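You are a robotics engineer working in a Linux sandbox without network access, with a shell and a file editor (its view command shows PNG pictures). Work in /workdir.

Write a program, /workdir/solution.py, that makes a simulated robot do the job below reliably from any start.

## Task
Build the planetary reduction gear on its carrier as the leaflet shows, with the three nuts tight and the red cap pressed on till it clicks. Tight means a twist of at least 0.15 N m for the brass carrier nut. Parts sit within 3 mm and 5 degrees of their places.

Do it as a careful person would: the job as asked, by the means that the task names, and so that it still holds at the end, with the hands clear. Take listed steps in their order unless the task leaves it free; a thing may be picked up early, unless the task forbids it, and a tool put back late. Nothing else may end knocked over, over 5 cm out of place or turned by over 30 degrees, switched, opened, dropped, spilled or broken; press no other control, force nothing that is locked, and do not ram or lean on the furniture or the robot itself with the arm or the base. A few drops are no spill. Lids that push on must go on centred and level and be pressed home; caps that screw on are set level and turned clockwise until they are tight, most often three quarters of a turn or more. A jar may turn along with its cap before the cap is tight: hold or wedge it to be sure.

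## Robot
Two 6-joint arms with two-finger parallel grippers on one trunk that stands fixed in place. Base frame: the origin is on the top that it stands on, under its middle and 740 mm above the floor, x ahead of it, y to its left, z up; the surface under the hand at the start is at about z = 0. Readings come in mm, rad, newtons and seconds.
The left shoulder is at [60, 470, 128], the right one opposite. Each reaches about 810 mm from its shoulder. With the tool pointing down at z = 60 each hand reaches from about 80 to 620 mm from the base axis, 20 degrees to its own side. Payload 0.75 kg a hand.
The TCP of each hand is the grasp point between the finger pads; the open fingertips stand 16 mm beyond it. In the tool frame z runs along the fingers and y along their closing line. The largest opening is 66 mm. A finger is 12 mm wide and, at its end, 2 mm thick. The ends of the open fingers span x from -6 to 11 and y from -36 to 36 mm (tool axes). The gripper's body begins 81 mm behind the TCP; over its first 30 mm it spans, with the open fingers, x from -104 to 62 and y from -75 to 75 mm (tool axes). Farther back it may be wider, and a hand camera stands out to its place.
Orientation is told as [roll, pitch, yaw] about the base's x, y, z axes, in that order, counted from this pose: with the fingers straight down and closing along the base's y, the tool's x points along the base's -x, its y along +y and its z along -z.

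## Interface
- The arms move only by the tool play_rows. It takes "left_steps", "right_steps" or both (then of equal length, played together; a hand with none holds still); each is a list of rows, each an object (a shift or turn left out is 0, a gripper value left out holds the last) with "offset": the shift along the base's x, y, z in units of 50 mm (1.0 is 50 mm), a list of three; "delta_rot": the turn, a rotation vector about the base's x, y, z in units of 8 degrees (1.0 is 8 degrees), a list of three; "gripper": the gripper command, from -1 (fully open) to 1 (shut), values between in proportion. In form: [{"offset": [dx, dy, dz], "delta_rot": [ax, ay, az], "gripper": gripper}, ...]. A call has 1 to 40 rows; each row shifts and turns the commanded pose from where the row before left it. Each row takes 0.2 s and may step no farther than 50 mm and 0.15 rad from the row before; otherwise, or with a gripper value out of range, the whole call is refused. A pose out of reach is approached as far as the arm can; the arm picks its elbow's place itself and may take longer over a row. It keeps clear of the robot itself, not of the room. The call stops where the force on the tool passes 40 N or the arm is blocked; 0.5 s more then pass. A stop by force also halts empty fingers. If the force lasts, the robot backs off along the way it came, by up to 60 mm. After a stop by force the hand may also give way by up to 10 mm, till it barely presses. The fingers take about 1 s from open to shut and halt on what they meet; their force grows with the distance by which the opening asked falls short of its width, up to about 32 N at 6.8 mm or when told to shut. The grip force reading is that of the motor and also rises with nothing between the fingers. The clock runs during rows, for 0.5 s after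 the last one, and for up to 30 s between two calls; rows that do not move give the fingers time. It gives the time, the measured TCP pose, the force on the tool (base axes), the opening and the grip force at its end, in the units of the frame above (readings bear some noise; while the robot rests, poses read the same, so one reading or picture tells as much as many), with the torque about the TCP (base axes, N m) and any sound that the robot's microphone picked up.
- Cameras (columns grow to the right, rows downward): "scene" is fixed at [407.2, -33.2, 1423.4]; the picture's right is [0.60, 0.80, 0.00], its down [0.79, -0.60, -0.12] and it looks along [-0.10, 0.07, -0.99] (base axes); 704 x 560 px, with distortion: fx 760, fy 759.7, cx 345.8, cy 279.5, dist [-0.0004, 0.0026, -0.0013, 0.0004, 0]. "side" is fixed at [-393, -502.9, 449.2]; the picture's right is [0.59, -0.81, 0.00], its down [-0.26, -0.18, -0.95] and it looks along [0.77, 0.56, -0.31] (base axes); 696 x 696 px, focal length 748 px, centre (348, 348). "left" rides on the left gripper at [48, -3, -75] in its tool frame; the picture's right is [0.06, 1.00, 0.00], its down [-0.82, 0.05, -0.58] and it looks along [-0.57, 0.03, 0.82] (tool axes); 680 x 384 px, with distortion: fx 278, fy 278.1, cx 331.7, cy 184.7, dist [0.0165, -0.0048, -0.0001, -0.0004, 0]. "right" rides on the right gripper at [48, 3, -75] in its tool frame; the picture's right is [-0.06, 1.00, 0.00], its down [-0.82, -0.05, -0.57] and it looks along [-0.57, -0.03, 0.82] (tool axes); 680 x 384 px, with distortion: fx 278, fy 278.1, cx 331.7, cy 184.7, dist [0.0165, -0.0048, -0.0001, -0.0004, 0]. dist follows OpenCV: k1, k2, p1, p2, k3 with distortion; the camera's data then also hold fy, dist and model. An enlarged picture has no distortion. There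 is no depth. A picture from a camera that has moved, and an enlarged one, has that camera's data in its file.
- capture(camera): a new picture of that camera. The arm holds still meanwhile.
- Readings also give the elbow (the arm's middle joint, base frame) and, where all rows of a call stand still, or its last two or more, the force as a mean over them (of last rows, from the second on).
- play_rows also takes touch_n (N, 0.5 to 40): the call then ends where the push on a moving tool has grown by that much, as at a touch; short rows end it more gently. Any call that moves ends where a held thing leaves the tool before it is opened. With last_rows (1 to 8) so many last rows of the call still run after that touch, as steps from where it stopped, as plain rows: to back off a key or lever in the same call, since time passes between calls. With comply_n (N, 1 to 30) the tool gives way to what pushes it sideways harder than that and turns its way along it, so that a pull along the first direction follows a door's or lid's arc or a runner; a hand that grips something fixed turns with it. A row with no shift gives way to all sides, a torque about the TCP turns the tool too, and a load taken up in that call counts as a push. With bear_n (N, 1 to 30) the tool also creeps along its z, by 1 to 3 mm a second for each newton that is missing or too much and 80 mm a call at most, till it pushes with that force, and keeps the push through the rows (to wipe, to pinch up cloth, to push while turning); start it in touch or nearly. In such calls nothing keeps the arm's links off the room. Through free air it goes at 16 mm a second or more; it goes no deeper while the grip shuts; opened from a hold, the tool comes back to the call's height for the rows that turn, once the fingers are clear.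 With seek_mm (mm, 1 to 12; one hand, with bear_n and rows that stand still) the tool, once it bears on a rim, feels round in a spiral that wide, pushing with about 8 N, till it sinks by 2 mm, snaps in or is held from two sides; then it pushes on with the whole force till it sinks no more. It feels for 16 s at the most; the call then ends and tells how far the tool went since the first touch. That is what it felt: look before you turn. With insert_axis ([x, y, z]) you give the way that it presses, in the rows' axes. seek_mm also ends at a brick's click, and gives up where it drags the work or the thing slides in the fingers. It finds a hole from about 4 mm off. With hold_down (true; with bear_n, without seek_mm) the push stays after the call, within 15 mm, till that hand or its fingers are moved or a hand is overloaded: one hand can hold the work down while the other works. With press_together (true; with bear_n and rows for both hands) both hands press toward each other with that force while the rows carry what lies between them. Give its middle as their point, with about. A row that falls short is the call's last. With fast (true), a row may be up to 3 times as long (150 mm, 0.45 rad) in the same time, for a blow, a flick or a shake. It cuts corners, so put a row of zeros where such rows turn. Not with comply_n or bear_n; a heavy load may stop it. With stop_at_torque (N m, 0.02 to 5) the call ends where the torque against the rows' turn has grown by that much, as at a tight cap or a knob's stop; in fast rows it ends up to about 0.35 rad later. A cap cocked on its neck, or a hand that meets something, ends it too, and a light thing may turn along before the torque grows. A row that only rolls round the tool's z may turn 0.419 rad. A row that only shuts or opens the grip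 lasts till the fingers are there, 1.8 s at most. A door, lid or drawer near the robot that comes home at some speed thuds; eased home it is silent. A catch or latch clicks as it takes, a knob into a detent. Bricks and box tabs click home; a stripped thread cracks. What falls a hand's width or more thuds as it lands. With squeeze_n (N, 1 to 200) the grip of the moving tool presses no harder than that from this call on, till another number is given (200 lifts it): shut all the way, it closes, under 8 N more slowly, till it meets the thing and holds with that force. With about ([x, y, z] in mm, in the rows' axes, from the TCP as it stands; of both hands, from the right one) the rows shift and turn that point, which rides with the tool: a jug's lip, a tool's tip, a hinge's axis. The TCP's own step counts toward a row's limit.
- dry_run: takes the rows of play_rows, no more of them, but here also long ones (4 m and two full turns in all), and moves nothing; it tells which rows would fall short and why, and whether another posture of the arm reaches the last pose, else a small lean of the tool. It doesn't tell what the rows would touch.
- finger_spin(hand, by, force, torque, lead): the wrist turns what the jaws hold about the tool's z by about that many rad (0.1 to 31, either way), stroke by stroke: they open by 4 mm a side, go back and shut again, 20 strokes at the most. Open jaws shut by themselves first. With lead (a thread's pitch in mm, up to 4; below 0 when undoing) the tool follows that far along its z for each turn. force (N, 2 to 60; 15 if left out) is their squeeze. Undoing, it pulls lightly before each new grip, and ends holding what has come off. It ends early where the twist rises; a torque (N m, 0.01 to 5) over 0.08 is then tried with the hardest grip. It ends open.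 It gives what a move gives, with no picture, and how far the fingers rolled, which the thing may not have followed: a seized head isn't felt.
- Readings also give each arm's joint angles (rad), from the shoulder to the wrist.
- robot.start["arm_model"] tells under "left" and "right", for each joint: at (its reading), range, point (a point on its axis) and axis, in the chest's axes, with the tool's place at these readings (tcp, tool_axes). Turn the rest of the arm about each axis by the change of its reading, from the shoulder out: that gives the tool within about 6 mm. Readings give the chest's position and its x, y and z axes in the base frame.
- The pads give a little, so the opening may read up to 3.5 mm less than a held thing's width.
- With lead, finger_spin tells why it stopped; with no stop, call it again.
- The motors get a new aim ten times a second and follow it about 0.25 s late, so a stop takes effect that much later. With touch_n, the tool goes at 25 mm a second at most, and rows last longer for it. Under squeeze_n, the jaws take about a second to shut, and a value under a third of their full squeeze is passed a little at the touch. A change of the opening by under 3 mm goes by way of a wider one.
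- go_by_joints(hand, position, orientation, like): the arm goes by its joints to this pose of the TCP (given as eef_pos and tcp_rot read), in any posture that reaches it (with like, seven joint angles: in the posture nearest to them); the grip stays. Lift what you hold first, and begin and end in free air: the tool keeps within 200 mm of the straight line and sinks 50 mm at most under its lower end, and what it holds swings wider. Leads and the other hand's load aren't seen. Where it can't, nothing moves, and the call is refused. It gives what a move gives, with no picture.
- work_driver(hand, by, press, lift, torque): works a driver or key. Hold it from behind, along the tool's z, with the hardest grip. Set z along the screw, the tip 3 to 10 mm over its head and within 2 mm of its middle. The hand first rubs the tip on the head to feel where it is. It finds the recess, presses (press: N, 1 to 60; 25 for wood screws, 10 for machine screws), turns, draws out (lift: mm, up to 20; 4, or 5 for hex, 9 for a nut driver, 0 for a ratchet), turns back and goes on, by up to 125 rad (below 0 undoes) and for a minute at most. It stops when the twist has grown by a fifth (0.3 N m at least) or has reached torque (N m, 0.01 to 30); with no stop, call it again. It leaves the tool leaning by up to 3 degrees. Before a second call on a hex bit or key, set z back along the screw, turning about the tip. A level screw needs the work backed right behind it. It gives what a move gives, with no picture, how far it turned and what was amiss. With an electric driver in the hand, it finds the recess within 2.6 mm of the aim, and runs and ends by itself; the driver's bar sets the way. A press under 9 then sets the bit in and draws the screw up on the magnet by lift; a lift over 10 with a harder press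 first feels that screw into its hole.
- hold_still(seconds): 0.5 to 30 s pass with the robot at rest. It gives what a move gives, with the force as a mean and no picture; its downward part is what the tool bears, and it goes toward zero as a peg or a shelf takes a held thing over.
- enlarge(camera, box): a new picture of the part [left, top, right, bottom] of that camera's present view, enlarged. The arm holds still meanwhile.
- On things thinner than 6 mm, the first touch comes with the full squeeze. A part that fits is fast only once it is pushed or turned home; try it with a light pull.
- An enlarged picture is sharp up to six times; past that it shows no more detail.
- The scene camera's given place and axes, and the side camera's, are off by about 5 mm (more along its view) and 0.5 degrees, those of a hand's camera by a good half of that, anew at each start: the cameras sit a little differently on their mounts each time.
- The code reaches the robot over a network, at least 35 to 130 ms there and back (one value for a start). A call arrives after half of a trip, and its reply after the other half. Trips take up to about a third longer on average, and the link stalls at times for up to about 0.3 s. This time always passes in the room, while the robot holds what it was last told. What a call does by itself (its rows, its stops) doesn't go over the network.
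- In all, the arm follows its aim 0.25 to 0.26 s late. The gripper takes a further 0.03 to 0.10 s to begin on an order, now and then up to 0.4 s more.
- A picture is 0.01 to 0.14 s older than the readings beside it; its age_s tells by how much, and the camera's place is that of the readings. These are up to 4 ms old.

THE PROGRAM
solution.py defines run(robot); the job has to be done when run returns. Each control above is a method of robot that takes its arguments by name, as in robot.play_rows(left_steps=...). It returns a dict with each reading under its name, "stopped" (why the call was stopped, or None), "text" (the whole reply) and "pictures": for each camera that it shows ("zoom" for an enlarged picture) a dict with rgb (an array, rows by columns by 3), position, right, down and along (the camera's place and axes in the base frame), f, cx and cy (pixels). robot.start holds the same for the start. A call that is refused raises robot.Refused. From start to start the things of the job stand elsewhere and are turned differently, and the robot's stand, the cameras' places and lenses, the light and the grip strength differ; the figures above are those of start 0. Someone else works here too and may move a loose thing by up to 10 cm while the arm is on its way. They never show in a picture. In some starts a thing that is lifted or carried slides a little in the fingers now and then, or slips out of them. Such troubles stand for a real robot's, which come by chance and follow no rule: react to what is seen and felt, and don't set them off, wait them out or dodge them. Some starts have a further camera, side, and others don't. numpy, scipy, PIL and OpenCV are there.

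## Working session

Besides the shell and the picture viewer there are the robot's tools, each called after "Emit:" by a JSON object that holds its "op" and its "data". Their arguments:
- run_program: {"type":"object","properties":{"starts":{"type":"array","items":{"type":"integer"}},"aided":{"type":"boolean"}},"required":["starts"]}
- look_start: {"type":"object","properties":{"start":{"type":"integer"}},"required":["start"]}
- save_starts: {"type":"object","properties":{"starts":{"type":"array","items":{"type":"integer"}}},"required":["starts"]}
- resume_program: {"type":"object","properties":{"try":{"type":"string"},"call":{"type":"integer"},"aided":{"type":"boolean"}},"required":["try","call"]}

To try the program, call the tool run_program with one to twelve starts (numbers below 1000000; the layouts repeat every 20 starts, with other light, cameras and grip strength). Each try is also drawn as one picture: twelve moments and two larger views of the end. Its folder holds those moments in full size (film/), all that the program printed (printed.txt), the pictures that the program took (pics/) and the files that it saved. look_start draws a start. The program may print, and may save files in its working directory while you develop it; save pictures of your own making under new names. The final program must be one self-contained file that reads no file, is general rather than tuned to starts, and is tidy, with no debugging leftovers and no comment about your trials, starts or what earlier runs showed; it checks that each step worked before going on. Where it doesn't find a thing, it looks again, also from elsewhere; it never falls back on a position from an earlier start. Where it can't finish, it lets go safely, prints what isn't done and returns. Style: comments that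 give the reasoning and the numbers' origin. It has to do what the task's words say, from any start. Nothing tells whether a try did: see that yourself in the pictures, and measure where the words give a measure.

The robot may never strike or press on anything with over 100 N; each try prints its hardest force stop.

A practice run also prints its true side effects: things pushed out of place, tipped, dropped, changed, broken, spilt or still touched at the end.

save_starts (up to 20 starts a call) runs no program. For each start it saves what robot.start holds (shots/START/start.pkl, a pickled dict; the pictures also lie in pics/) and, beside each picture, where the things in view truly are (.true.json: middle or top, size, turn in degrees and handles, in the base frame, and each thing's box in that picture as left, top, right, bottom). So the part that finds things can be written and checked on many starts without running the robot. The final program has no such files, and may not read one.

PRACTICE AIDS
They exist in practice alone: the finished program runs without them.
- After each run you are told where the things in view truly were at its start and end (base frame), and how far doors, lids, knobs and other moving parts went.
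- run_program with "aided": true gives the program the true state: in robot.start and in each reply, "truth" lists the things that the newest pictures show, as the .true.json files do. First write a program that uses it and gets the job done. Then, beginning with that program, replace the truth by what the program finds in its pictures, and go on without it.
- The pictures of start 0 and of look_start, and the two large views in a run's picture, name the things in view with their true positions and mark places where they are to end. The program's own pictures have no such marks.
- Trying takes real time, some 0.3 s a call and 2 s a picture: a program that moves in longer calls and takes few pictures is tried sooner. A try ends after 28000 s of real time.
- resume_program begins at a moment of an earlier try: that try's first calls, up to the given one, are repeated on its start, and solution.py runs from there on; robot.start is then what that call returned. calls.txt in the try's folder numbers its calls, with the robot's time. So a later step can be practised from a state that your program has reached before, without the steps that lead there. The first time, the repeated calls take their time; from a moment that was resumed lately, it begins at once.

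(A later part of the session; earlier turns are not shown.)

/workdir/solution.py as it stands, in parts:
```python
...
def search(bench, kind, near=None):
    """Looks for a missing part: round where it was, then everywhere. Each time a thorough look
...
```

```bash
cd /workdir; grep -v 'settle\|stage\|carrier v\|  gear\|dry' runs/029_start124/out.txt | cut -c1-190 | head -30; ls runs | tail -2; grep -v 'settle\|stage\|carrier v\|  gear\|dry\|stroke' runs/030_start129/out.txt | cut -c1-190 | head -40
```

```text
404 doubtful v404 planet [302.   74.6  64.3] t29 q0.45 s0.57 w2.9
406 identify v406 planet [302.1  74.7  63. ] t30 q0.48 s0.59 w3.6
406 enter v406 planet [302.1  74.7  63. ] t30 q0.48 s0.59 w3.6
406 ==== step 11 planet clock 741.6 wall 109 cpu 63
406 plan planet 8.39 [302.13  74.68  63.02] right
409 identify v409 planet [302.3  73.6  62.3] t30 q0.67 s0.76 w6.8
409 grasp right planet 0.42 53.6 tilt 22.2 slant -18.0 [1.08 0.88 0.9  0.25 1.02 0.97]
414   shut 38.6 [-1.2  -0.36 -3.1 ]
417   hold v417 planet 0.91 0.77 0.82 [ 0.51 -0.03 -1.25  0.45 -2.43 -1.86]
419 set down right [118.57  97.92   0.  ] [ 0. -0.  1.] 0 [0.88 0.53 0.06]
422 plan planet 35.74 [158.04 214.89  14.62] left
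425 identify v425 planet [157.2 215.2  15.2] t19 q0.52 s0.58 w4.8 | planet [155.3 215.4   8.4] t0 q0.12 s0.19 w-2.2
425 identify v425 planet [157.2 215.2  15.2] t19 q0.52 s0.58 w4.8 | nut [161.  215.1  11.3] t29 q0.25 s0.34 w-0.0
425 grasp left planet 0.17 53.6 tilt 10.97 slant 9.0 [-1.32  0.14  2.19  0.23  0.81 -1.56]
429   shut 38.6 [ 0.2  -0.28 -0.85]
431 insert left planet tilt 8.83 [-0.93  0.64  1.18 -0.17  1.4  -1.08] [-0.9   0.35  0.74]
432   hold v432 planet 0.66 0.54 0.58 [ 0.11  0.06 -1.55  0.15  0.43  0.86]
444   hold v444 planet 0.74 0.65 0.69 [-0.07  0.06  0.03  0.21  0.17 -0.05]
444   home True [ 0.24 -0.84  0.69  0.32  0.12  0.18]
448 confirm v448 planet 0.62 0.96 1 [ 0.13 -0.8   1.09  1.93 -0.21  1.12]
448 ==== step 12 planet clock 835.5 wall 299 cpu 70
448 plan planet 35.99 [119.45  98.45   8.  ] left
450 identify v450 planet [119.9  99.6   7.5] t0 q0.81 s0.87 w9.5
450 grasp left planet 0.25 53.6 tilt 8.73 slant -9.0 [-1.32  0.5   1.7  -0.18  1.04  2.11]
454   shut 38.6 [-0.32 -0.39 -0.86]
456 insert left planet tilt 9.11 [-1.09  0.3   1.69 -0.02  1.   -0.1 ] [-0.01  0.34  0.39]
457   hold v457 planet 0.89 0.84 0.86 [ 0.03  0.22 -0.31  0.19  0.17  0.21]
466   hold v466 planet 0.84 0.75 0.8 [-0.02 -0.01  0.11  0.36 -0.2   0.01]
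466   home True [ 0.8   0.11  0.29  0.6  -0.11  0.19]
470 confirm v470 planet 0.87 0.96 1 [  0.78  -0.18   0.85  -0.01   0.06 -22.25]
029_start124
030_start129
720 doubtful v720 nut [287.5  -3.7  30.3] t0 q0.69 s0.80 w5.3
723 identify v723 nut [285.6  -4.2  31.8] t0 q0.78 s0.82 w6.4
723 enter v723 nut [285.6  -4.2  31.8] t0 q0.78 s0.82 w6.4
723 ==== step 17 nut clock 1627.3 wall 69 cpu 25
723 plan nut 34.96 [285.57  -4.23  31.78] left
726 identify v726 nut [287.3  -3.5  32.5] t0 q0.55 s0.63 w3.7 | nut [289.2  -5.8  33.9] t154 q0.18 s0.26 w-0.8
726 grasp left nut 0.15 34 tilt 0.15 slant -0.0 [-1.12  0.88  0.94  0.02  1.34  1.64]
730   shut 18.1 [-0.58 -0.49 -0.07]
732 insert left nut tilt 0.13 [-1.02  0.39  1.48  0.03  1.28 -2.05] [ 0.97 -0.35  0.64]
733   hold v733 nut 0.65 0.51 0.57 [ 0.24 -0.07 -0.55  0.1  -0.75 -0.91]
746 confirm v746 nut 0.75 1.0 1 [-0.08  0.12 -0.3   0.31 -0.01  1.03]
772   nut v772 0.63 [-40.37  -0.38  29.11] 28.81
778   nut v778 0.69 [-39.98  -0.31  28.51] 28.5
780 STOPPED stopped in row 3 (left hand): the torque grew by the amount asked; the commanded pose is now the measured one
783 ==== step 18 nut clock 1757.3 wall 477 cpu 28
783 plan nut 37.45 [ 294.46 -199.56   21.43] right
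786 identify v786 nut [ 294.6 -199.5   21.6] t0 q0.72 s0.79 w5.8 | nut [ 291.9 -200.4   22.3] t93 q0.16 s0.22 w-1.1
786 grasp right nut 0.09 34 tilt 0.68 slant 0.0 [ 0.89  0.4   1.79 -0.05  0.92  0.6 ]
790   shut 18.1 [-0.21 -0.08 -0.91]
793   hold v793 nut 0.69 0.57 0.62 [-0.41 -0.12  0.39  0.11 -0.18 -0.16]
795 set down right [151.2    7.49   0.  ] [ 0. -0.  1.] 0 [0.92 0.33 1.18]
798 plan nut 34.89 [152.11   7.82  10.  ] left
801 identify v801 nut [154.3   7.7   8.7] t0 q0.77 s0.81 w6.5 | nut [151.5   8.    9.7] t95 q0.25 s0.36 w0.0
801 grasp left nut 0.12 34 tilt 0.33 slant -0.0 [-1.37  0.73  1.3   0.02  1.14 -0.86]
806   shut 18.1 [ 0.24 -0.43 -0.36]
808 insert left nut tilt 0.12 [-0.95  0.6   1.18  0.02  1.39 -2.25] [ 0.96 -0.21 -0.09]
809   hold v809 nut 0.7 0.61 0.65 [-0.11  0.21  0.59  0.07  0.28  0.96]
824 confirm v824 nut 0.77 1.0 1 [-0.1  -0.03  0.09 -0.24  0.28 -0.6 ]
846   nut v846 0.69 [ 20.63 -35.06  28.68] 28.79
848 STOPPED stopped in row 18 (left hand): the torque grew by the amount asked; the commanded pose is now the measured one
854   nut v854 0.65 [ 20.72 -35.3   28.46] 28.5
856 STOPPED stopped in row 3 (left hand): the torque grew by the amount asked; the commanded pose is now the measured one
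860 ==== end clock 1919.8 wall 944 cpu 31
```

```bash
cd /workdir; tools/build.sh final; cmp solution.py exp/solution_028.py && echo same; cat src/b_vision.py; python - <<'E'
import ast,re,collections
src=open('/workdir/solution.py').read(); t=ast.parse(src)
names=collections.Counter(re.findall(r'[A-Za-z_]\w*',src))
for n in ast.walk(t):
    if isinstance(n,(ast.FunctionDef,ast.ClassDef)) and names[n.name]<2: print('unused',n.name)
    if isinstance(n,ast.Assign):
        for x in ast.walk(n.targets[0]):
            k=x.id if isinstance(x,ast.Name) else x.attr if isinstance(x,ast.Attribute) else None
            if k and names[k]<2: print('unused',k)
print([l for l in src.split('\n') if re.search(r'open\(|truth|pickle|\bstart \d|trial|debug|TODO',l)])
E
```

```text
2449 solution.py
same


# --------------------------------------------------------------------------------------------
# Seeing: edge models of known things are fitted to the sharp edges of a picture. Bare metal
# mirrors whatever is round it, so its outline is trusted and its shade is not.
# --------------------------------------------------------------------------------------------

class Shape:
    """The edges that a thing shows, and the upright cylinders with which it hides others."""

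    def __init__(self):
        self.points, self.along, self.length = np.zeros((0, 3)), np.zeros((0, 3)), np.zeros(0)
        self.faces = np.zeros((0, 2, 3))  # an edge shows only if one of its two faces does
        self.rods, self.solids = [], []
        self.side_on = self               # what it shows when it is seen from far off its axis

    def _add(self, points, along, length, faces=None):
        self.points = np.vstack([self.points, points])
        self.along = np.vstack([self.along, along])
        self.length = np.r_[self.length, np.full(len(points), length)]
        self.faces = np.vstack([self.faces, np.zeros((len(points), 2, 3)) if faces is None else faces])
        return self

    def ring(self, r, z, at=(0, 0), weight=1.0, slopes=None):
        """slopes: how far the normals of its two faces lean outward from straight up."""
        n = 32 if r < 8 else 48 if r < 25 else 128
        a = (np.arange(n) + 0.5) * 2 * np.pi / n
        out = np.c_[np.cos(a), np.sin(a), np.zeros(n)]
        faces = None if slopes is None else np.stack([out * np.sin(s) + Z * np.cos(s) for s in slopes], 1)
        return self._add(r * out + (at[0], at[1], z), np.cross(Z, out), weight * 2 * np.pi * r / n, faces)

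    def tube(self, r, z0, z1, bevel, at=(0, 0), bore=0.0, bore_bevel=0.0, foot=True):
        """A turned body with bevelled edges; r may be 0 for a bore alone."""
        for radius, cut, way in ((r, bevel, 1), (bore, bore_bevel, -1)):
            if radius:
                lean = way * np.pi / 4
                self.ring(radius - way * cut, z1, at, slopes=(0, lean))
                self.ring(radius, z1 - cut, at, slopes=(lean, 2 * lean))
                if foot:
                    self.ring(radius, z0 + cut, at, slopes=(2 * lean, 3 * lean))
                    self.ring(radius - way * cut, z0, at, slopes=(3 * lean, 4 * lean))
        if r:
            self.rod(r, z0 + bevel * foot, z1 - bevel, at)
            self.solid(r, z0 + bevel * foot, z1 - bevel, at, [(at[0], at[1], bore)] if bore else [])
        return self

    def line(self, a, b, n=6, faces=None, weight=1.0):
        a, b = np.array(a, float), np.array(b, float)
        return self._add(a + np.outer((np.arange(n) + 0.5) / n, b - a), np.tile(unit(b - a), (n, 1)),
                         weight * np.linalg.norm(b - a) / n, None if faces is None else np.tile(faces, (n, 1, 1)))

    def block(self, corners, z0, z1, n=6, weight=1.0):
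        """A prism on corners that run anticlockwise."""
        corners = [np.array([x, y, 0.0]) for x, y, *_ in corners]
        walls = [unit(np.cross(b - a, Z)) for a, b in zip(corners, corners[1:] + corners[:1])]
        for k, (a, b) in enumerate(zip(corners, corners[1:] + corners[:1])):
            self.line(a + z1 * Z, b + z1 * Z, n, (walls[k], Z), weight)
            self.line(a + z0 * Z, b + z0 * Z, n, (walls[k], walls[k]), weight / 2)
            self.line(a + z0 * Z, a + z1 * Z, 8, (walls[k - 1], walls[k]), weight / 2)
        return self

    def teeth(self, count, z, flank, walls=False):
        """A gear's face; flank lists (radius, half thickness) from a tooth's root to its tip.
        walls: also what shows only from the side, the other face and the teeth's ridges."""
        side = [(r, math.asin(half / r)) for r, half in flank]
        tooth = [(r, -a) for r, a in side] + side[::-1]
        corners = [polar(r, a + 2 * np.pi * k / count) for k in range(count) for r, a in tooth]
        for a, b in zip(corners, corners[1:] + corners[:1]):
            wall = unit(np.cross(b - a, Z))
            self.line(a + z * Z, b + z * Z, 1, (Z, wall if walls else Z))
            if walls:
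                self.line(a, b, 1, (-Z, wall))
        for tip in (polar(flank[-1][0], 2 * np.pi * k / count) for k in range(count) if walls):
            self.line(tip, tip + z * Z)
        return self

    def rod(self, r, z0, z1, at=(0, 0)):
        """The two sides of a cylinder's outline, which depend on where it is seen from."""
        self.rods.append((at[0], at[1], r, z0, z1))
        return self

    def solid(self, r, z0, z1, at=(0, 0), holes=()):
        self.solids.append((at[0], at[1], r, z0, z1, holes))
        return self

    def extent(self):
        """The radius of a ball round its origin that holds it."""
        return np.linalg.norm(self.points, axis=1).max() + 1

    def lines_up(self, T, other, where):
        """Whether it may be before or behind another shape, with these poses in a camera's axes."""
        a, b = T[:3, 3].tolist(), where[:3, 3].tolist()
        far_a, far_b = math.hypot(*a), math.hypot(*b)
        apart = math.dist([v / far_a for v in a], [v / far_b for v in b])
        if far_a < self.extent or far_b < other.extent:
            return True
        return apart < math.asin(self.extent / far_a) + math.asin(other.extent / far_b)

    def hides(self, points, eye):
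        """Which points are hidden from the eye (both in this shape's axes)."""
        ray = eye - points
        rise = np.where(np.abs(ray[:, 2]) < 1e-6, 1e-6, ray[:, 2])
        flat = np.maximum((ray[:, :2] ** 2).sum(1), 1e-9)
        hidden = np.zeros(len(points), bool)
        skin = 0.06  # an edge must not be hidden by the face that it lies on
        for x, y, r, z0, z1, holes in self.solids:
            ta, tb = (z0 + skin - points[:, 2]) / rise, (z1 - skin - points[:, 2]) / rise
            t0, t1 = np.maximum(np.minimum(ta, tb), 0), np.minimum(np.maximum(ta, tb), 1)
            off = points[:, :2] - (x, y)
            t = np.clip(-(off * ray[:, :2]).sum(1) / flat, t0, np.maximum(t0, t1))
            hit = (t1 > t0) & (((off + t[:, None] * ray[:, :2]) ** 2).sum(1) < (r - skin) ** 2)
            for hx, hy, hr in holes:
                off = points[:, :2] - (hx, hy)
                ends = [((off + s[:, None] * ray[:, :2]) ** 2).sum(1) for s in (t0, t1)]
                hit &= np.maximum(*ends) > (hr + skin) ** 2
            hidden |= hit
        return hidden

    def edges(self, eye):
        """Points, directions and lengths of the edges seen from the eye."""
        facing = (np.einsum('ifk,ik->if', self.faces, eye - self.points) >= 0).any(1)
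        points, along, length = [self.points[facing]], [self.along[facing]], [self.length[facing]]
        for x, y, r, z0, z1 in self.rods:
            off = eye[:2] - (x, y)
            if np.hypot(*off) > r:
                n = 6 if z1 - z0 < 8 else 16
                z = z0 + (np.arange(n) + 0.5) * (z1 - z0) / n
                for side in (-1, 1):
                    foot = polar(r, heading(off) + side * np.arccos(r / np.hypot(*off))) + (x, y, 0)
                    points.append(foot + np.outer(z, Z))
                    along.append(np.tile(Z, (n, 1)))
                    length.append(np.full(n, (z1 - z0) / n))
        points, along, length = np.vstack(points), np.vstack(along), np.concatenate(length)
        seen = ~self.hides(points, eye)
        return points[seen], along[seen], length[seen]


def camera_pose(picture):
    axes = np.array([picture['right'], picture['down'], picture['along']], float).T
    return pose(picture['position'], Rotation.from_matrix(axes).as_matrix())


def redness(rgb):
    """Over 2.5 for the cap, even under glare; under 1 for wood, brass and steel in any tint of light."""
    return np.sqrt(rgb.astype(np.float32) + 8) @ np.float32([1, -1.5, 0.5])


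def edge_tensor(image, faintest):
    """The products xx, xy and yy of a picture's slopes, and the least power that stands out from its grain."""
    smooth = cv2.GaussianBlur(image, (0, 0), 0.8)
    gx, gy = (np.atleast_3d(cv2.Scharr(smooth, cv2.CV_32F, *d, scale=1 / 32)) for d in ((1, 0), (0, 1)))
    tensor = np.dstack([(gx * gx).sum(2), (gx * gy).sum(2), (gy * gy).sum(2)])
    return tensor, 14 * float(np.median(tensor[::4, ::4, 0] + tensor[::4, ::4, 2])) + faintest


class View:
    """A picture without distortion, with the strength and direction of its edges."""
    BINS = 8

    def __init__(self, picture, T=None):
        self.rgb, self.T = picture['rgb'], T  # T: where the camera truly is
        self.f, self.centre = float(picture['f']), np.array([picture['cx'], picture['cy']], float)
        if 'dist' in picture:
            K = np.array([[self.f, 0, self.centre[0]], [0, picture['fy'], self.centre[1]], [0, 0, 1]])
            pinhole = np.array([[self.f, 0, self.centre[0]], [0, self.f, self.centre[1]], [0, 0, 1]])
            maps = cv2.initUndistortRectifyMap(K, np.asarray(picture['dist'], float), None, pinhole,
                                               self.rgb.shape[1::-1], cv2.CV_32FC1)
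            self.rgb = cv2.remap(self.rgb, *maps, cv2.INTER_LINEAR, borderMode=cv2.BORDER_REPLICATE)
        self.size = np.array(self.rgb.shape[1::-1])
        self.blind = np.zeros(self.rgb.shape[:2], np.uint8)  # where the fingers are
        self.hiders = []                                     # (shape, pose in the camera's axes)
        self.muted = np.zeros((self.BINS, *self.blind.shape), np.uint8)  # known edges, by direction
        evened = np.sqrt(self.rgb.astype(np.float32) + 8)                # the root evens out the grain
        self.tensor, self.floor = edge_tensor(evened, 0.004)
        self._maps = {}

    def keep_red(self):
        """Keeps only the outlines of red things, and the edges within them."""
        red = redness(self.rgb)
        outlines, floor = edge_tensor(np.maximum(red, 0.5), 0.03)
        within = cv2.blur(np.float32(cv2.blur(red, (3, 3)) > 2), (3, 3))
        self.tensor, self._maps = self.tensor * within[..., None] + outlines * self.floor / floor, {}

    def project(self, points):
        return self.centre + self.f * points[..., :2] / np.maximum(points[..., 2:], 1e-3)

    def pixel(self, points):
        """Where points of the base frame are in the picture."""
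        return self.project(apply(inv(self.T), points))

    def place(self, pixel, height):
        """The point at this height that a pixel shows."""
        ray = self.T[:3, :3] @ np.r_[(pixel - self.centre) / self.f, 1.0]
        return self.T[:3, 3] + ray * (height - self.T[2, 3]) / ray[2]

    def scale(self, point):
        """Pixels to the mm at a point of the base frame."""
        return self.f / max(apply(inv(self.T), point)[2], 20)

    def silhouette(self, points, margin=0):
        """The pixels within the hull of these points (camera's axes)."""
        hull = cv2.convexHull(np.clip(self.project(points), -1e5, 1e5).astype(np.int32))
        mask = cv2.fillConvexPoly(np.zeros_like(self.blind), hull, 1)
        return cv2.polylines(mask, [hull], True, 1, 2 * margin + 1) > 0

    def ignore(self, mask):
        self.blind[mask] = 1
        for maps in self._maps.values():
            maps[:, mask] = 0

    def mute(self, shape, T, margin):
        """Keeps the edges of a known thing (base frame) out of the slides, but not those that cross them."""
        _, _, uv, normal, length, _ = self.outline(shape, inv(self.T) @ T, whole=True)
        half = np.maximum(length, 8)[:, None] / 2 * normal[:, ::-1] * (1, -1)
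        strokes, bins = np.stack([uv - half, uv + half], 1).round().astype(np.int32), self.bins(normal)
        for k, layer in enumerate(self.muted):
            cv2.polylines(layer, list(strokes[(bins - k + 1) % self.BINS < 3]), False, 1, 2 * margin + 1)
        for maps in self._maps.values():
            maps[self.muted > 0] = 0

    def bins(self, normal):
        return np.round(np.arctan2(normal[:, 1], normal[:, 0]) * self.BINS / np.pi).astype(int) % self.BINS

    def outline(self, shape, T, whole=False):
        """The edges of shape at T (camera's axes) that this picture should show, and their share of all."""
        eye = inv(T)[:3, 3]
        points, along, length = (shape if unit(eye)[2] > 0.55 else shape.side_on).edges(eye)
        P, D = apply(T, points), along @ T[:3, :3].T
        uv = self.project(P)
        keep = (P[:, 2] > 20) & (uv > 3).all(1) & (uv < self.size - 4).all(1)
        if not whole:
            keep[keep] = self.blind[uv[keep, 1].astype(int), uv[keep, 0].astype(int)] == 0
        for other, where in self.hiders:
            if keep.any() and shape.lines_up(T, other, where):
                back = inv(where)
                keep[keep] = ~other.hides(apply(back, P[keep]), back[:3, 3])
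        share = length[keep].sum() / max(length.sum(), 1e-9)
        points, P, D, uv, length = points[keep], P[keep], D[keep], uv[keep], length[keep]
        tangent = self.f * (D[:, :2] - P[:, :2] * D[:, 2:] / P[:, 2:]) / P[:, 2:]
        scale = np.maximum(np.linalg.norm(tangent, axis=1), 1e-6)
        normal = np.c_[-tangent[:, 1], tangent[:, 0]] / scale[:, None]
        return points, P, uv, normal, length * scale, share

    def crossings(self, uv, normal, reach):
        """Along each normal: where edges of that direction cross it, and how clear each is."""
        s = np.arange(-np.ceil(reach) - 1, np.ceil(reach) + 1.1, 1.0, dtype=np.float32)
        at = (uv[:, None, :] + s[None, :, None] * normal[:, None, :]).astype(np.float32)
        t = cv2.remap(self.tensor, at[..., 0], at[..., 1], cv2.INTER_LINEAR)
        nx, ny = normal[:, :1], normal[:, 1:]
        power = np.maximum(t[..., 0] * nx * nx + 2 * t[..., 1] * nx * ny + t[..., 2] * ny * ny, 0)
        g = np.sqrt(power)
        before, mid, after = g[:, :-2], g[:, 1:-1], g[:, 2:]
        peak = (mid >= before) & (mid > after)
        shift = 0.5 * (before - after) / np.minimum(before - 2 * mid + after, -1e-9)
        square = (power / (t[..., 0] + t[..., 2] + 1e-9))[:, 1:-1] ** 4
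        clear = np.where(peak, square * mid ** 2 / (mid ** 2 + self.floor), 0)
        return s[1:-1] + np.where(peak, shift, 0), clear

    def direction_maps(self, slack):
        """Per direction: how clear (0 to 255) an edge of that direction lies within slack pixels."""
        if slack not in self._maps:
            a, b, c = cv2.split(self.tensor)
            power = a + c
            g = np.sqrt(power)
            sharp = np.clip(3 * (g - cv2.blur(g, (7, 7))) / (g + 1e-6), 0, 1)  # not soft shadows
            clear = sharp * power / (power + self.floor)
            cos2, sin2 = (a - c) / (power + 1e-9), 2 * b / (power + 1e-9)
            kernel = np.ones((2 * slack + 1,) * 2, np.uint8)
            maps = []
            for k in range(self.BINS):
                angle = 2 * np.pi * k / self.BINS
                fits = np.clip((cos2 * np.float32(np.cos(angle)) + sin2 * np.float32(np.sin(angle)) - 0.6) / 0.3, 0, 1)
                maps.append(cv2.blur(cv2.dilate(np.uint8(255 * clear * fits + 0.5), kernel), (3, 3)))
            self._maps[slack] = np.array(maps) * ((self.blind | self.muted) == 0)
            self._maps[slack][:, [0, -1]] = self._maps[slack][:, :, [0, -1]] = 0
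        return self._maps[slack]

    def slide(self, shape, T, reach, slack=2, most=120):
        """Slides the outline over the picture: the best score and the shift (pixels) that gave it."""
        _, _, uv, normal, length, share = self.outline(shape, T, whole=True)
        if share < 0.15:
            return 0.0, np.zeros(2)
        marks = np.searchsorted(np.cumsum(length), (np.arange(most) + 0.5) * length.sum() / most)
        uv, k = uv[marks], self.bins(normal[marks])
        steps = np.arange(-(reach // slack), reach // slack + 1).astype(int) * slack
        u = np.clip(np.round(uv[:, :1]).astype(int) + steps, 0, self.size[0] - 1)
        v = np.clip(np.round(uv[:, 1:]).astype(int) + steps, 0, self.size[1] - 1)
        hits = self.direction_maps(slack)[k[:, None, None], v[:, :, None], u[:, None, :]]
        score = hits.sum(0, np.uint16) / (255 * most)
        row, column = np.unravel_index(score.argmax(), score.shape)
        return float(score[row, column]), steps[[column, row]]

    def fit(self, shape, T, doubt, reach=8.0, expected=None):
        """Moves T till the outline lies on the picture's edges.

        doubt is the covariance of T's step from expected. The pull of each edge fades with its
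        distance, over a range that narrows from reach to a pixel.
        """
        expected = T if expected is None else expected
        belief = np.linalg.inv(doubt)
        ranges = [reach]
        while ranges[-1] > 1.0:
            ranges.append(max(ranges[-1] / 2, 1.0))
        for width in ranges + [1.0]:
            points, P, uv, normal, length, share = self.outline(shape, T)
            if len(uv) < 8:
                return Fit(expected, doubt)
            offsets, clear = self.crossings(uv, normal, 2.5 * width)
            push = self.f * np.c_[normal, -(normal * P[:, :2]).sum(1) / P[:, 2]] / P[:, 2:] @ T[:3, :3]
            J = np.c_[push, np.cross(points, push)]
            count = length / 12  # errors along an edge are alike over about 12 pixels
            strayed, step = step_between(expected, T), np.zeros(6)
            for _ in range(4):
                pull = clear * np.exp(-0.5 * ((offsets - (J @ step)[:, None]) / width) ** 2)
                total = pull.sum(1)
                target = (pull * offsets).sum(1) / (total + 1e-9)
                weight = count * total / (total + 0.25) / max(0.7, 0.5 * width) ** 2
                information = J.T @ (weight[:, None] * J) + belief
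                step = np.linalg.solve(information, J.T @ (weight * target) - belief @ strayed)
            T = nudged(T, step)
        match = (clear * np.exp(-0.5 * ((offsets - (J @ step)[:, None]) / 1.2) ** 2)).max(1)
        # Straight clutter can match one or two sides of an outline, but not all of them.
        outward = normal * np.sign(((uv - (uv.min(0) + uv.max(0)) / 2) * normal).sum(1))[:, None]
        sides = np.maximum(outward @ polar(1, np.arange(8) * np.pi / 4, np.zeros(8))[:2], 0) ** 4 * length[:, None]
        weakest = (match @ sides / (sides.sum(0) + 0.005 * length.sum())).min()
        return Fit(T, np.linalg.inv(information), match @ length / length.sum(), weakest, length.sum(), share)


class Fit:
    """A fitted pose and its covariance. share: how much of the outline is in sight; length: that in
    pixels; score: how much of it lies on edges; weakest: the same for its worst side."""

    def __init__(self, T, covariance, score=0.0, weakest=0.0, length=0.0, share=0.0):
        self.T, self.covariance, self.score, self.weakest = T, covariance, score, weakest
        self.length, self.share, self.quality = length, share, (score + weakest) / 2


def spread(shifts, turns, T=np.eye(4)):
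    """The covariance of a thing at T in a frame that is this unsure (mm and rad, by its axes)."""
    C = carried(T)
    return C @ np.diag(np.r_[np.broadcast_to(shifts, 3), np.broadcast_to(turns, 3)] ** 2) @ C.T
[]
```

Emit:
{"op": "run_program", "data": {"starts": [161,163,164,165,168,169,171,173,175,177]}}

```text
start 161: the program ran to its end; ended at 1618 s after 824 calls; force stops 0; side effects: none; picture: runs/031_start161/film.png
truly, at the start (base frame, mm): planet pin middle [235.0, 258.0, 30.0], turned 61.0 degrees; brass planet washer middle [345.0, -55.0, 23.0], turned -90.0 degrees; needle roller cage middle [463.0, 189.0, 20.0], turned 92.0 degrees; planet gear middle [281.0, 183.0, 20.0], turned 91.0 degrees; planet pin middle [479.0, -315.0, 6.0], turned 179.0 degrees; brass planet washer middle [345.0, -113.0, 23.0], turned -90.0 degrees; needle roller cage middle [185.0, 264.0, 8.0], turned -35.0 degrees; planet gear middle [260.0, 308.0, 20.0], turned -179.0 degrees; planet pin middle [287.0, -214.0, 30.0], turned -80.0 degrees; brass planet washer middle [345.0, -171.0, 23.0], turned -90.0 degrees; needle roller cage middle [345.0, 218.0, 20.0], turned -146.0 degrees; planet gear middle [199.0, 160.0, 8.0], turned -141.0 degrees; copper thrust ring middle [470.0, 35.0, 23.0], turned -90.0 degrees; sun gear middle [470.0, 125.0, 29.0], turned -90.0 degrees; annulus gear middle [395.0, 393.0, 22.0], turned -121.0 degrees; carrier cover middle [453.0, -85.0, 30.0], turned -90.0 degrees
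truly, at the end (base frame, mm): planet pin middle [351.0, 79.0, 50.0], turned 161.0 degrees; brass planet washer middle [351.0, 79.0, 44.0], turned -151.0 degrees; needle roller cage middle [350.0, 79.0, 53.0], turned 38.0 degrees; planet gear middle [350.0, 79.0, 53.0], turned 170.0 degrees; planet pin middle [290.0, 44.0, 50.0], turned 46.0 degrees; brass planet washer middle [290.0, 115.0, 44.0], turned -82.0 degrees; needle roller cage middle [289.0, 44.0, 53.0], turned -107.0 degrees; planet gear middle [290.0, 113.0, 53.0], turned 60.0 degrees; planet pin middle [290.0, 115.0, 50.0], turned 43.0 degrees; brass planet washer middle [290.0, 45.0, 44.0], turned -143.0 degrees; needle roller cage middle [290.0, 114.0, 53.0], turned 106.0 degrees; planet gear middle [290.0, 44.0, 53.0], turned -78.0 degrees; copper thrust ring middle [310.0, 79.0, 44.0], turned -152.0 degrees; sun gear middle [310.0, 79.0, 62.0], turned -2.0 degrees; annulus gear middle [310.0, 78.0, 52.0], turned 28.0 degrees; carrier cover middle [310.0, 80.0, 71.0], turned -91.0 degrees
Setback: the annulus is no longer where it was
Setback: stopped in row 8 (left hand): the held thing left the tool; the commanded pose is now the measured one
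Setback: stopped in row 9 (right hand): the held thing left the tool; the commanded pose is now the measured one
Setback: stopped in row 7 (right hand): the held thing left the tool; the commanded pose is now the measured one
Setback: the nut lies otherwise than it seemed
The gear is built: the three nuts are tight and the cap has clicked.

start 163: the program ran to its end; ended at 1606 s after 827 calls; force stops 0; side effects: none; picture: runs/031_start163/film.png
truly, at the start (base frame, mm): planet pin middle [459.0, -216.0, 30.0], turned 15.0 degrees; brass planet washer middle [345.0, -5.0, 23.0], turned -90.0 degrees; needle roller cage middle [280.0, 413.0, 20.0], turned 119.0 degrees; planet gear middle [250.0, 508.0, 17.0], turned -10.0 degrees; planet pin middle [325.0, -191.0, 30.0], turned -110.0 degrees; brass planet washer middle [345.0, -63.0, 23.0], turned -90.0 degrees; needle roller cage middle [368.0, 227.0, 20.0], turned 119.0 degrees; planet gear middle [220.0, 377.0, 18.0], turned 15.0 degrees; planet pin middle [564.0, -109.0, 18.0], turned 143.0 degrees; brass planet washer middle [345.0, -121.0, 23.0], turned -90.0 degrees; needle roller cage middle [403.0, 59.0, 20.0], turned -176.0 degrees; planet gear middle [213.0, 289.0, 15.0], turned -95.0 degrees; copper thrust ring middle [470.0, 85.0, 23.0], turned -90.0 degrees; sun gear middle [455.0, 171.0, 29.0], turned 29.0 degrees; annulus gear middle [447.0, 330.0, 22.0], turned -90.0 degrees; carrier cover middle [453.0, -35.0, 30.0], turned -90.0 degrees
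truly, at the end (base frame, mm): planet pin middle [290.0, 165.0, 50.0], turned 45.0 degrees; brass planet washer middle [351.0, 130.0, 44.0], turned -170.0 degrees; needle roller cage middle [290.0, 164.0, 53.0], turned 105.0 degrees; planet gear middle [351.0, 129.0, 53.0], turned 76.0 degrees; planet pin middle [351.0, 129.0, 50.0], turned 103.0 degrees; brass planet washer middle [290.0, 165.0, 44.0], turned -83.0 degrees; needle roller cage middle [351.0, 129.0, 53.0], turned -105.0 degrees; planet gear middle [288.0, 96.0, 53.0], turned 89.0 degrees; planet pin middle [290.0, 95.0, 50.0], turned 44.0 degrees; brass planet washer middle [290.0, 95.0, 44.0], turned 32.0 degrees; needle roller cage middle [289.0, 95.0, 53.0], turned -91.0 degrees; planet gear middle [291.0, 164.0, 53.0], turned 79.0 degrees; copper thrust ring middle [310.0, 130.0, 44.0], turned -67.0 degrees; sun gear middle [311.0, 129.0, 62.0], turned -35.0 degrees; annulus gear middle [310.0, 129.0, 52.0], turned -112.0 degrees; carrier cover middle [310.0, 129.0, 71.0], turned 150.0 degrees
Setback: the nut lies otherwise than it seemed
The gear is built: the three nuts are tight and the cap has clicked.

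start 164: the program ran to its end; ended at 1349 s after 719 calls; force stops 0; side effects: none; picture: runs/031_start164/film.png
truly, at the start (base frame, mm): planet pin middle [362.0, -235.0, 30.0], turned -45.0 degrees; brass planet washer middle [295.0, -55.0, 23.0], turned -90.0 degrees; needle roller cage middle [288.0, 310.0, 20.0], turned 89.0 degrees; planet gear middle [157.0, 215.0, 14.0], turned -123.0 degrees; planet pin middle [355.0, -270.0, 30.0], turned 84.0 degrees; brass planet washer middle [295.0, -113.0, 23.0], turned -90.0 degrees; needle roller cage middle [328.0, 388.0, 20.0], turned 63.0 degrees; planet gear middle [163.0, 310.0, 15.0], turned 110.0 degrees; planet pin middle [512.0, -171.0, 18.0], turned 167.0 degrees; brass planet washer middle [295.0, -171.0, 23.0], turned -90.0 degrees; needle roller cage middle [403.0, 345.0, 20.0], turned 33.0 degrees; planet gear middle [239.0, 198.0, 20.0], turned -20.0 degrees; copper thrust ring middle [420.0, 35.0, 23.0], turned -90.0 degrees; sun gear middle [420.0, 125.0, 29.0], turned -90.0 degrees; annulus gear middle [401.0, 236.0, 22.0], turned 96.0 degrees; carrier cover middle [403.0, -85.0, 30.0], turned -90.0 degrees
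truly, at the end (base frame, mm): planet pin middle [301.0, 79.0, 50.0], turned 94.0 degrees; needle roller cage middle [239.0, 115.0, 53.0], turned -176.0 degrees; planet gear middle [300.0, 77.0, 53.0], turned -122.0 degrees; planet pin middle [240.0, 115.0, 50.0], turned -164.0 degrees; brass planet washer middle [240.0, 115.0, 44.0], turned -86.0 degrees; needle roller cage middle [241.0, 44.0, 53.0], turned -28.0 degrees; planet gear middle [241.0, 45.0, 53.0], turned 21.0 degrees; planet pin middle [240.0, 44.0, 50.0], turned 136.0 degrees; brass planet washer middle [240.0, 44.0, 44.0], turned 37.0 degrees; needle roller cage middle [301.0, 79.0, 53.0], turned 58.0 degrees; planet gear middle [240.0, 114.0, 53.0], turned 89.0 degrees; copper thrust ring middle [261.0, 80.0, 44.0], turned -170.0 degrees; sun gear middle [260.0, 79.0, 62.0], turned 119.0 degrees; annulus gear middle [260.0, 81.0, 52.0], turned 46.0 degrees; carrier cover middle [260.0, 79.0, 71.0], turned 150.0 degrees; brass carrier nut middle [220.0, 80.0, 80.0], turned -117.0 degrees
Setback: the nut lies otherwise than it seemed
The gear is built: the three nuts are tight and the cap has clicked.

start 165: the program ran to its end; ended at 1349 s after 691 calls; force stops 0; side effects: none; picture: runs/031_start165/film.png
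truly, at the start (base frame, mm): planet pin middle [259.0, 21.0, 30.0], turned -143.0 degrees; brass planet washer middle [295.0, -5.0, 23.0], turned -90.0 degrees; needle roller cage middle [215.0, 482.0, 20.0], turned -1.0 degrees; planet gear middle [143.0, 202.0, 8.0], turned -145.0 degrees; planet pin middle [168.0, 48.0, 18.0], turned 60.0 degrees; brass planet washer middle [295.0, -63.0, 23.0], turned -90.0 degrees; needle roller cage middle [192.0, 447.0, 20.0], turned 7.0 degrees; planet gear middle [271.0, 369.0, 20.0], turned -155.0 degrees; planet pin middle [164.0, -197.0, 18.0], turned -113.0 degrees; brass planet washer middle [295.0, -121.0, 23.0], turned -90.0 degrees; needle roller cage middle [235.0, 284.0, 20.0], turned 134.0 degrees; planet gear middle [420.0, 171.0, 20.0], turned 16.0 degrees; copper thrust ring middle [420.0, 85.0, 23.0], turned -90.0 degrees; sun gear middle [324.0, 445.0, 29.0], turned 151.0 degrees; annulus gear middle [397.0, 330.0, 22.0], turned -90.0 degrees; carrier cover middle [403.0, -35.0, 30.0], turned -90.0 degrees
truly, at the end (base frame, mm): planet pin middle [240.0, 165.0, 50.0], turned 68.0 degrees; brass planet washer middle [301.0, 129.0, 44.0], turned 113.0 degrees; needle roller cage middle [240.0, 164.0, 53.0], turned -97.0 degrees; planet gear middle [241.0, 164.0, 53.0], turned -18.0 degrees; planet pin middle [301.0, 130.0, 50.0], turned 76.0 degrees; brass planet washer middle [240.0, 164.0, 44.0], turned -96.0 degrees; needle roller cage middle [240.0, 94.0, 53.0], turned -98.0 degrees; planet gear middle [240.0, 94.0, 53.0], turned 119.0 degrees; planet pin middle [240.0, 95.0, 50.0], turned -8.0 degrees; brass planet washer middle [240.0, 95.0, 44.0], turned 46.0 degrees; needle roller cage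 middle [301.0, 129.0, 53.0], turned 137.0 degrees; planet gear middle [301.0, 129.0, 53.0], turned 164.0 degrees; copper thrust ring middle [261.0, 129.0, 44.0], turned 156.0 degrees; sun gear middle [260.0, 129.0, 62.0], turned 40.0 degrees; annulus gear middle [261.0, 129.0, 52.0], turned 102.0 degrees; carrier cover middle [260.0, 129.0, 71.0], turned 150.0 degrees
Setback: stopped in row 1 (right hand): the held thing left the tool; the commanded pose is now the measured one
The gear is built: the three nuts are tight and the cap has clicked.

start 168: the program ran to its end; ended at 1178 s after 660 calls; force stops 0; side effects: none; picture: runs/031_start168/film.png
truly, at the start (base frame, mm): planet pin middle [202.0, 50.0, 18.0], turned 101.0 degrees; brass planet washer middle [345.0, -5.0, 23.0], turned -90.0 degrees; needle roller cage middle [500.0, 238.0, 20.0], turned -55.0 degrees; planet gear middle [409.0, 462.0, 20.0], turned 103.0 degrees; planet pin middle [255.0, -148.0, 30.0], turned 103.0 degrees; brass planet washer middle [345.0, -63.0, 23.0], turned -90.0 degrees; needle roller cage middle [205.0, 163.0, 8.0], turned 55.0 degrees; planet gear middle [234.0, 459.0, 20.0], turned 45.0 degrees; planet pin middle [363.0, -177.0, 30.0], turned 169.0 degrees; brass planet washer middle [345.0, -121.0, 23.0], turned -90.0 degrees; needle roller cage middle [291.0, 496.0, 20.0], turned -45.0 degrees; planet gear middle [335.0, 432.0, 20.0], turned 161.0 degrees; copper thrust ring middle [470.0, 85.0, 23.0], turned -90.0 degrees; sun gear middle [198.0, 101.0, 17.0], turned -99.0 degrees; annulus gear middle [447.0, 330.0, 22.0], turned -90.0 degrees; carrier cover middle [453.0, -35.0, 30.0], turned -90.0 degrees
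truly, at the end (base frame, mm): planet pin middle [351.0, 130.0, 50.0], turned -116.0 degrees; brass planet washer middle [351.0, 129.0, 44.0], turned 113.0 degrees; needle roller cage middle [350.0, 130.0, 53.0], turned -123.0 degrees; planet gear middle [350.0, 129.0, 53.0], turned 170.0 degrees; planet pin middle [290.0, 165.0, 50.0], turned 61.0 degrees; brass planet washer middle [290.0, 164.0, 44.0], turned -80.0 degrees; needle roller cage middle [290.0, 95.0, 53.0], turned -89.0 degrees; planet gear middle [290.0, 96.0, 53.0], turned -100.0 degrees; planet pin middle [290.0, 95.0, 50.0], turned -149.0 degrees; brass planet washer middle [290.0, 95.0, 44.0], turned 33.0 degrees; needle roller cage middle [290.0, 164.0, 53.0], turned 152.0 degrees; planet gear middle [291.0, 164.0, 53.0], turned -9.0 degrees; copper thrust ring middle [310.0, 129.0, 44.0], turned -176.0 degrees; sun gear middle [310.0, 130.0, 62.0], turned -56.0 degrees; annulus gear middle [310.0, 129.0, 52.0], turned -125.0 degrees; carrier cover middle [309.0, 131.0, 71.0], turned 30.0 degrees
Setback: the sun is no longer where it was
The gear is built: the three nuts are tight and the cap has clicked.

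start 169: the program ran to its end; ended at 1413 s after 741 calls; force stops 1, the hardest at 40 N; side effects: none; picture: runs/031_start169/film.png
truly, at the start (base frame, mm): planet pin middle [450.0, -258.0, 6.0], turned 177.0 degrees; brass planet washer middle [345.0, -5.0, 23.0], turned -90.0 degrees; needle roller cage middle [418.0, 194.0, 20.0], turned -171.0 degrees; planet gear middle [212.0, 387.0, 15.0], turned 1.0 degrees; planet pin middle [235.0, -225.0, 30.0], turned 90.0 degrees; brass planet washer middle [345.0, -63.0, 23.0], turned -90.0 degrees; needle roller cage middle [258.0, 390.0, 20.0], turned -75.0 degrees; planet gear middle [203.0, 323.0, 8.0], turned -40.0 degrees; planet pin middle [197.0, 93.0, 6.0], turned -83.0 degrees; brass planet washer middle [345.0, -121.0, 23.0], turned -90.0 degrees; needle roller cage middle [305.0, 490.0, 20.0], turned -6.0 degrees; planet gear middle [236.0, 479.0, 20.0], turned -17.0 degrees; copper thrust ring middle [470.0, 85.0, 23.0], turned -90.0 degrees; sun gear middle [470.0, 175.0, 29.0], turned -90.0 degrees; annulus gear middle [440.0, 289.0, 22.0], turned -1.0 degrees; carrier cover middle [453.0, -35.0, 30.0], turned -90.0 degrees
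truly, at the end (base frame, mm): planet pin middle [290.0, 95.0, 50.0], turned -85.0 degrees; brass planet washer middle [351.0, 130.0, 44.0], turned 112.0 degrees; needle roller cage middle [351.0, 129.0, 53.0], turned -78.0 degrees; planet gear middle [290.0, 95.0, 53.0], turned -79.0 degrees; planet pin middle [351.0, 130.0, 50.0], turned -51.0 degrees; brass planet washer middle [290.0, 165.0, 44.0], turned -82.0 degrees; needle roller cage middle [289.0, 95.0, 53.0], turned -153.0 degrees; planet gear middle [291.0, 165.0, 53.0], turned 120.0 degrees; planet pin middle [290.0, 165.0, 50.0], turned 74.0 degrees; brass planet washer middle [290.0, 95.0, 44.0], turned 15.0 degrees; needle roller cage middle [290.0, 165.0, 53.0], turned 52.0 degrees; planet gear middle [352.0, 129.0, 53.0], turned -58.0 degrees; copper thrust ring middle [310.0, 130.0, 44.0], turned -160.0 degrees; sun gear middle [310.0, 130.0, 62.0], turned -71.0 degrees; annulus gear middle [311.0, 129.0, 52.0], turned -50.0 degrees; carrier cover middle [311.0, 130.0, 71.0], turned 150.0 degrees
Setback: the pin lies otherwise than it seemed
Setback: stopped in row 10 (left hand): the held thing left the tool; the commanded pose is now the measured one
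Setback: stopped in row 4 (left hand): the force on the tool passed its limit at 40 N (the readings are from after the stop); the commanded pose is now the measured one
Setback: the nut is no longer where it was
The gear is built: the three nuts are tight and the cap has clicked.

start 171: the program ran to its end; ended at 1683 s after 816 calls; force stops 0; side effects: none; picture: runs/031_start171/film.png
truly, at the start (base frame, mm): planet pin middle [453.0, -221.0, 30.0], turned -118.0 degrees; brass planet washer middle [345.0, -5.0, 23.0], turned -90.0 degrees; needle roller cage middle [263.0, 353.0, 20.0], turned -139.0 degrees; planet gear middle [199.0, 237.0, 8.0], turned 22.0 degrees; planet pin middle [190.0, 66.0, 6.0], turned 89.0 degrees; brass planet washer middle [345.0, -63.0, 23.0], turned -90.0 degrees; needle roller cage middle [211.0, 316.0, 9.0], turned 90.0 degrees; planet gear middle [342.0, 474.0, 20.0], turned -107.0 degrees; planet pin middle [268.0, -225.0, 30.0], turned 105.0 degrees; brass planet washer middle [345.0, -121.0, 23.0], turned -90.0 degrees; needle roller cage middle [435.0, 457.0, 20.0], turned -131.0 degrees; planet gear middle [261.0, 498.0, 20.0], turned 97.0 degrees; copper thrust ring middle [470.0, 85.0, 23.0], turned -90.0 degrees; sun gear middle [279.0, 255.0, 29.0], turned 125.0 degrees; annulus gear middle [447.0, 330.0, 22.0], turned -90.0 degrees; carrier cover middle [453.0, -35.0, 30.0], turned -90.0 degrees
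truly, at the end (base frame, mm): planet pin middle [290.0, 164.0, 50.0], turned -86.0 degrees; brass planet washer middle [350.0, 130.0, 44.0], turned 102.0 degrees; needle roller cage middle [290.0, 164.0, 53.0], turned 65.0 degrees; planet gear middle [290.0, 164.0, 53.0], turned 131.0 degrees; planet pin middle [290.0, 94.0, 50.0], turned -82.0 degrees; brass planet washer middle [290.0, 164.0, 44.0], turned -81.0 degrees; needle roller cage middle [290.0, 95.0, 53.0], turned -101.0 degrees; planet gear middle [350.0, 129.0, 53.0], turned -26.0 degrees; planet pin middle [350.0, 130.0, 50.0], turned -31.0 degrees; brass planet washer middle [290.0, 94.0, 44.0], turned 31.0 degrees; needle roller cage middle [351.0, 130.0, 53.0], turned -25.0 degrees; planet gear middle [290.0, 95.0, 53.0], turned -116.0 degrees; copper thrust ring middle [311.0, 130.0, 44.0], turned -49.0 degrees; sun gear middle [310.0, 129.0, 62.0], turned 156.0 degrees; annulus gear middle [311.0, 129.0, 52.0], turned 9.0 degrees; carrier cover middle [309.0, 129.0, 71.0], turned 150.0 degrees
Setback: a finger has met something beside the cage
The gear is built: the three nuts are tight and the cap has clicked.

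start 173: the program ran to its end; ended at 1201 s after 657 calls; force stops 0; side effects: none; picture: runs/031_start173/film.png
truly, at the start (base frame, mm): planet pin middle [464.0, -212.0, 30.0], turned -136.0 degrees; brass planet washer middle [295.0, -55.0, 23.0], turned -90.0 degrees; needle roller cage middle [197.0, -14.0, 20.0], turned -42.0 degrees; planet gear middle [136.0, 73.0, 8.0], turned -169.0 degrees; planet pin middle [185.0, 202.0, 30.0], turned -61.0 degrees; brass planet washer middle [295.0, -113.0, 23.0], turned -90.0 degrees; needle roller cage middle [339.0, 175.0, 20.0], turned -49.0 degrees; planet gear middle [301.0, 401.0, 20.0], turned -105.0 degrees; planet pin middle [422.0, -180.0, 30.0], turned -51.0 degrees; brass planet washer middle [295.0, -171.0, 23.0], turned -90.0 degrees; needle roller cage middle [185.0, 313.0, 20.0], turned -14.0 degrees; planet gear middle [239.0, 319.0, 20.0], turned -141.0 degrees; copper thrust ring middle [420.0, 35.0, 23.0], turned -90.0 degrees; sun gear middle [435.0, 139.0, 29.0], turned -132.0 degrees; annulus gear middle [397.0, 280.0, 22.0], turned -90.0 degrees; carrier cover middle [403.0, -85.0, 30.0], turned -90.0 degrees
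truly, at the end (base frame, mm): planet pin middle [240.0, 115.0, 50.0], turned -141.0 degrees; brass planet washer middle [301.0, 80.0, 44.0], turned 130.0 degrees; needle roller cage middle [240.0, 115.0, 53.0], turned -138.0 degrees; planet gear middle [302.0, 80.0, 53.0], turned -159.0 degrees; planet pin middle [301.0, 80.0, 50.0], turned 30.0 degrees; brass planet washer middle [240.0, 115.0, 44.0], turned -86.0 degrees; needle roller cage middle [301.0, 80.0, 53.0], turned 103.0 degrees; planet gear middle [241.0, 115.0, 53.0], turned 88.0 degrees; planet pin middle [240.0, 45.0, 50.0], turned -107.0 degrees; brass planet washer middle [239.0, 45.0, 44.0], turned 8.0 degrees; needle roller cage middle [240.0, 45.0, 53.0], turned -106.0 degrees; planet gear middle [241.0, 44.0, 53.0], turned 158.0 degrees; copper thrust ring middle [260.0, 80.0, 44.0], turned -173.0 degrees; sun gear middle [260.0, 80.0, 62.0], turned 64.0 degrees; annulus gear middle [262.0, 79.0, 52.0], turned -80.0 degrees; carrier cover middle [261.0, 80.0, 71.0], turned 30.0 degrees
Setback: the cage is no longer where it was
The gear is built: the three nuts are tight and the cap has clicked.

start 175: the program ran to its end; ended at 1341 s after 722 calls; force stops 0; side effects: none; picture: runs/031_start175/film.png
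truly, at the start (base frame, mm): planet pin middle [430.0, -228.0, 30.0], turned 24.0 degrees; brass planet washer middle [345.0, -5.0, 23.0], turned -90.0 degrees; needle roller cage middle [207.0, 162.0, 8.0], turned -171.0 degrees; planet gear middle [342.0, 489.0, 20.0], turned 79.0 degrees; planet pin middle [194.0, 77.0, 18.0], turned -83.0 degrees; brass planet washer middle [345.0, -63.0, 23.0], turned -90.0 degrees; needle roller cage middle [213.0, 404.0, 8.0], turned 71.0 degrees; planet gear middle [342.0, 279.0, 20.0], turned -16.0 degrees; planet pin middle [203.0, 41.0, 18.0], turned -35.0 degrees; brass planet washer middle [345.0, -121.0, 23.0], turned -90.0 degrees; needle roller cage middle [202.0, 284.0, 8.0], turned -79.0 degrees; planet gear middle [236.0, 497.0, 20.0], turned -103.0 degrees; copper thrust ring middle [470.0, 85.0, 23.0], turned -90.0 degrees; sun gear middle [446.0, 219.0, 29.0], turned 159.0 degrees; annulus gear middle [447.0, 330.0, 22.0], turned -90.0 degrees; carrier cover middle [453.0, -35.0, 30.0], turned -90.0 degrees
truly, at the end (base frame, mm): planet pin middle [290.0, 95.0, 50.0], turned 166.0 degrees; brass planet washer middle [350.0, 130.0, 44.0], turned -167.0 degrees; needle roller cage middle [350.0, 130.0, 53.0], turned -11.0 degrees; planet gear middle [291.0, 164.0, 53.0], turned -75.0 degrees; planet pin middle [351.0, 130.0, 50.0], turned 30.0 degrees; brass planet washer middle [290.0, 165.0, 44.0], turned -93.0 degrees; needle roller cage middle [290.0, 94.0, 53.0], turned -30.0 degrees; planet gear middle [350.0, 131.0, 53.0], turned -2.0 degrees; planet pin middle [290.0, 165.0, 50.0], turned 92.0 degrees; brass planet washer middle [290.0, 95.0, 44.0], turned 37.0 degrees; needle roller cage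 middle [290.0, 164.0, 53.0], turned -115.0 degrees; planet gear middle [291.0, 95.0, 53.0], turned 107.0 degrees; copper thrust ring middle [310.0, 130.0, 44.0], turned -171.0 degrees; sun gear middle [310.0, 130.0, 62.0], turned -21.0 degrees; annulus gear middle [310.0, 131.0, 52.0], turned -108.0 degrees; carrier cover middle [310.0, 129.0, 71.0], turned 150.0 degrees
The gear is built: the three nuts are tight and the cap has clicked.

start 177: the program ran to its end; ended at 1273 s after 694 calls; force stops 0; side effects: none; picture: runs/031_start177/film.png
truly, at the start (base frame, mm): planet pin middle [280.0, -192.0, 30.0], turned 131.0 degrees; brass planet washer middle [345.0, -5.0, 23.0], turned -90.0 degrees; needle roller cage middle [401.0, 191.0, 20.0], turned 45.0 degrees; planet gear middle [181.0, 255.0, 8.0], turned 121.0 degrees; planet pin middle [452.0, -111.0, 30.0], turned -106.0 degrees; brass planet washer middle [345.0, -63.0, 23.0], turned -90.0 degrees; needle roller cage middle [353.0, 466.0, 20.0], turned 113.0 degrees; planet gear middle [194.0, 368.0, 8.0], turned 57.0 degrees; planet pin middle [513.0, -190.0, 30.0], turned 147.0 degrees; brass planet washer middle [345.0, -121.0, 23.0], turned -90.0 degrees; needle roller cage middle [214.0, 478.0, 8.0], turned -76.0 degrees; planet gear middle [268.0, 257.0, 20.0], turned 58.0 degrees; copper thrust ring middle [470.0, 85.0, 23.0], turned -90.0 degrees; sun gear middle [341.0, 374.0, 29.0], turned 92.0 degrees; annulus gear middle [447.0, 330.0, 22.0], turned -90.0 degrees; carrier cover middle [453.0, -35.0, 30.0], turned -90.0 degrees
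truly, at the end (base frame, mm): planet pin middle [351.0, 129.0, 50.0], turned 37.0 degrees; brass planet washer middle [352.0, 130.0, 44.0], turned 100.0 degrees; needle roller cage middle [351.0, 130.0, 53.0], turned 55.0 degrees; planet gear middle [291.0, 164.0, 53.0], turned -106.0 degrees; planet pin middle [290.0, 95.0, 50.0], turned 143.0 degrees; brass planet washer middle [290.0, 165.0, 44.0], turned -95.0 degrees; needle roller cage middle [290.0, 165.0, 53.0], turned 121.0 degrees; planet gear middle [291.0, 94.0, 53.0], turned -59.0 degrees; planet pin middle [290.0, 165.0, 50.0], turned 172.0 degrees; brass planet washer middle [291.0, 95.0, 44.0], turned 33.0 degrees; needle roller cage middle [291.0, 94.0, 53.0], turned 150.0 degrees; planet gear middle [351.0, 130.0, 53.0], turned 97.0 degrees; copper thrust ring middle [311.0, 130.0, 44.0], turned 118.0 degrees; sun gear middle [311.0, 130.0, 62.0], turned -14.0 degrees; annulus gear middle [311.0, 130.0, 52.0], turned 131.0 degrees; carrier cover middle [310.0, 129.0, 71.0], turned 149.0 degrees
The gear is built: the three nuts are tight and the cap has clicked.
```

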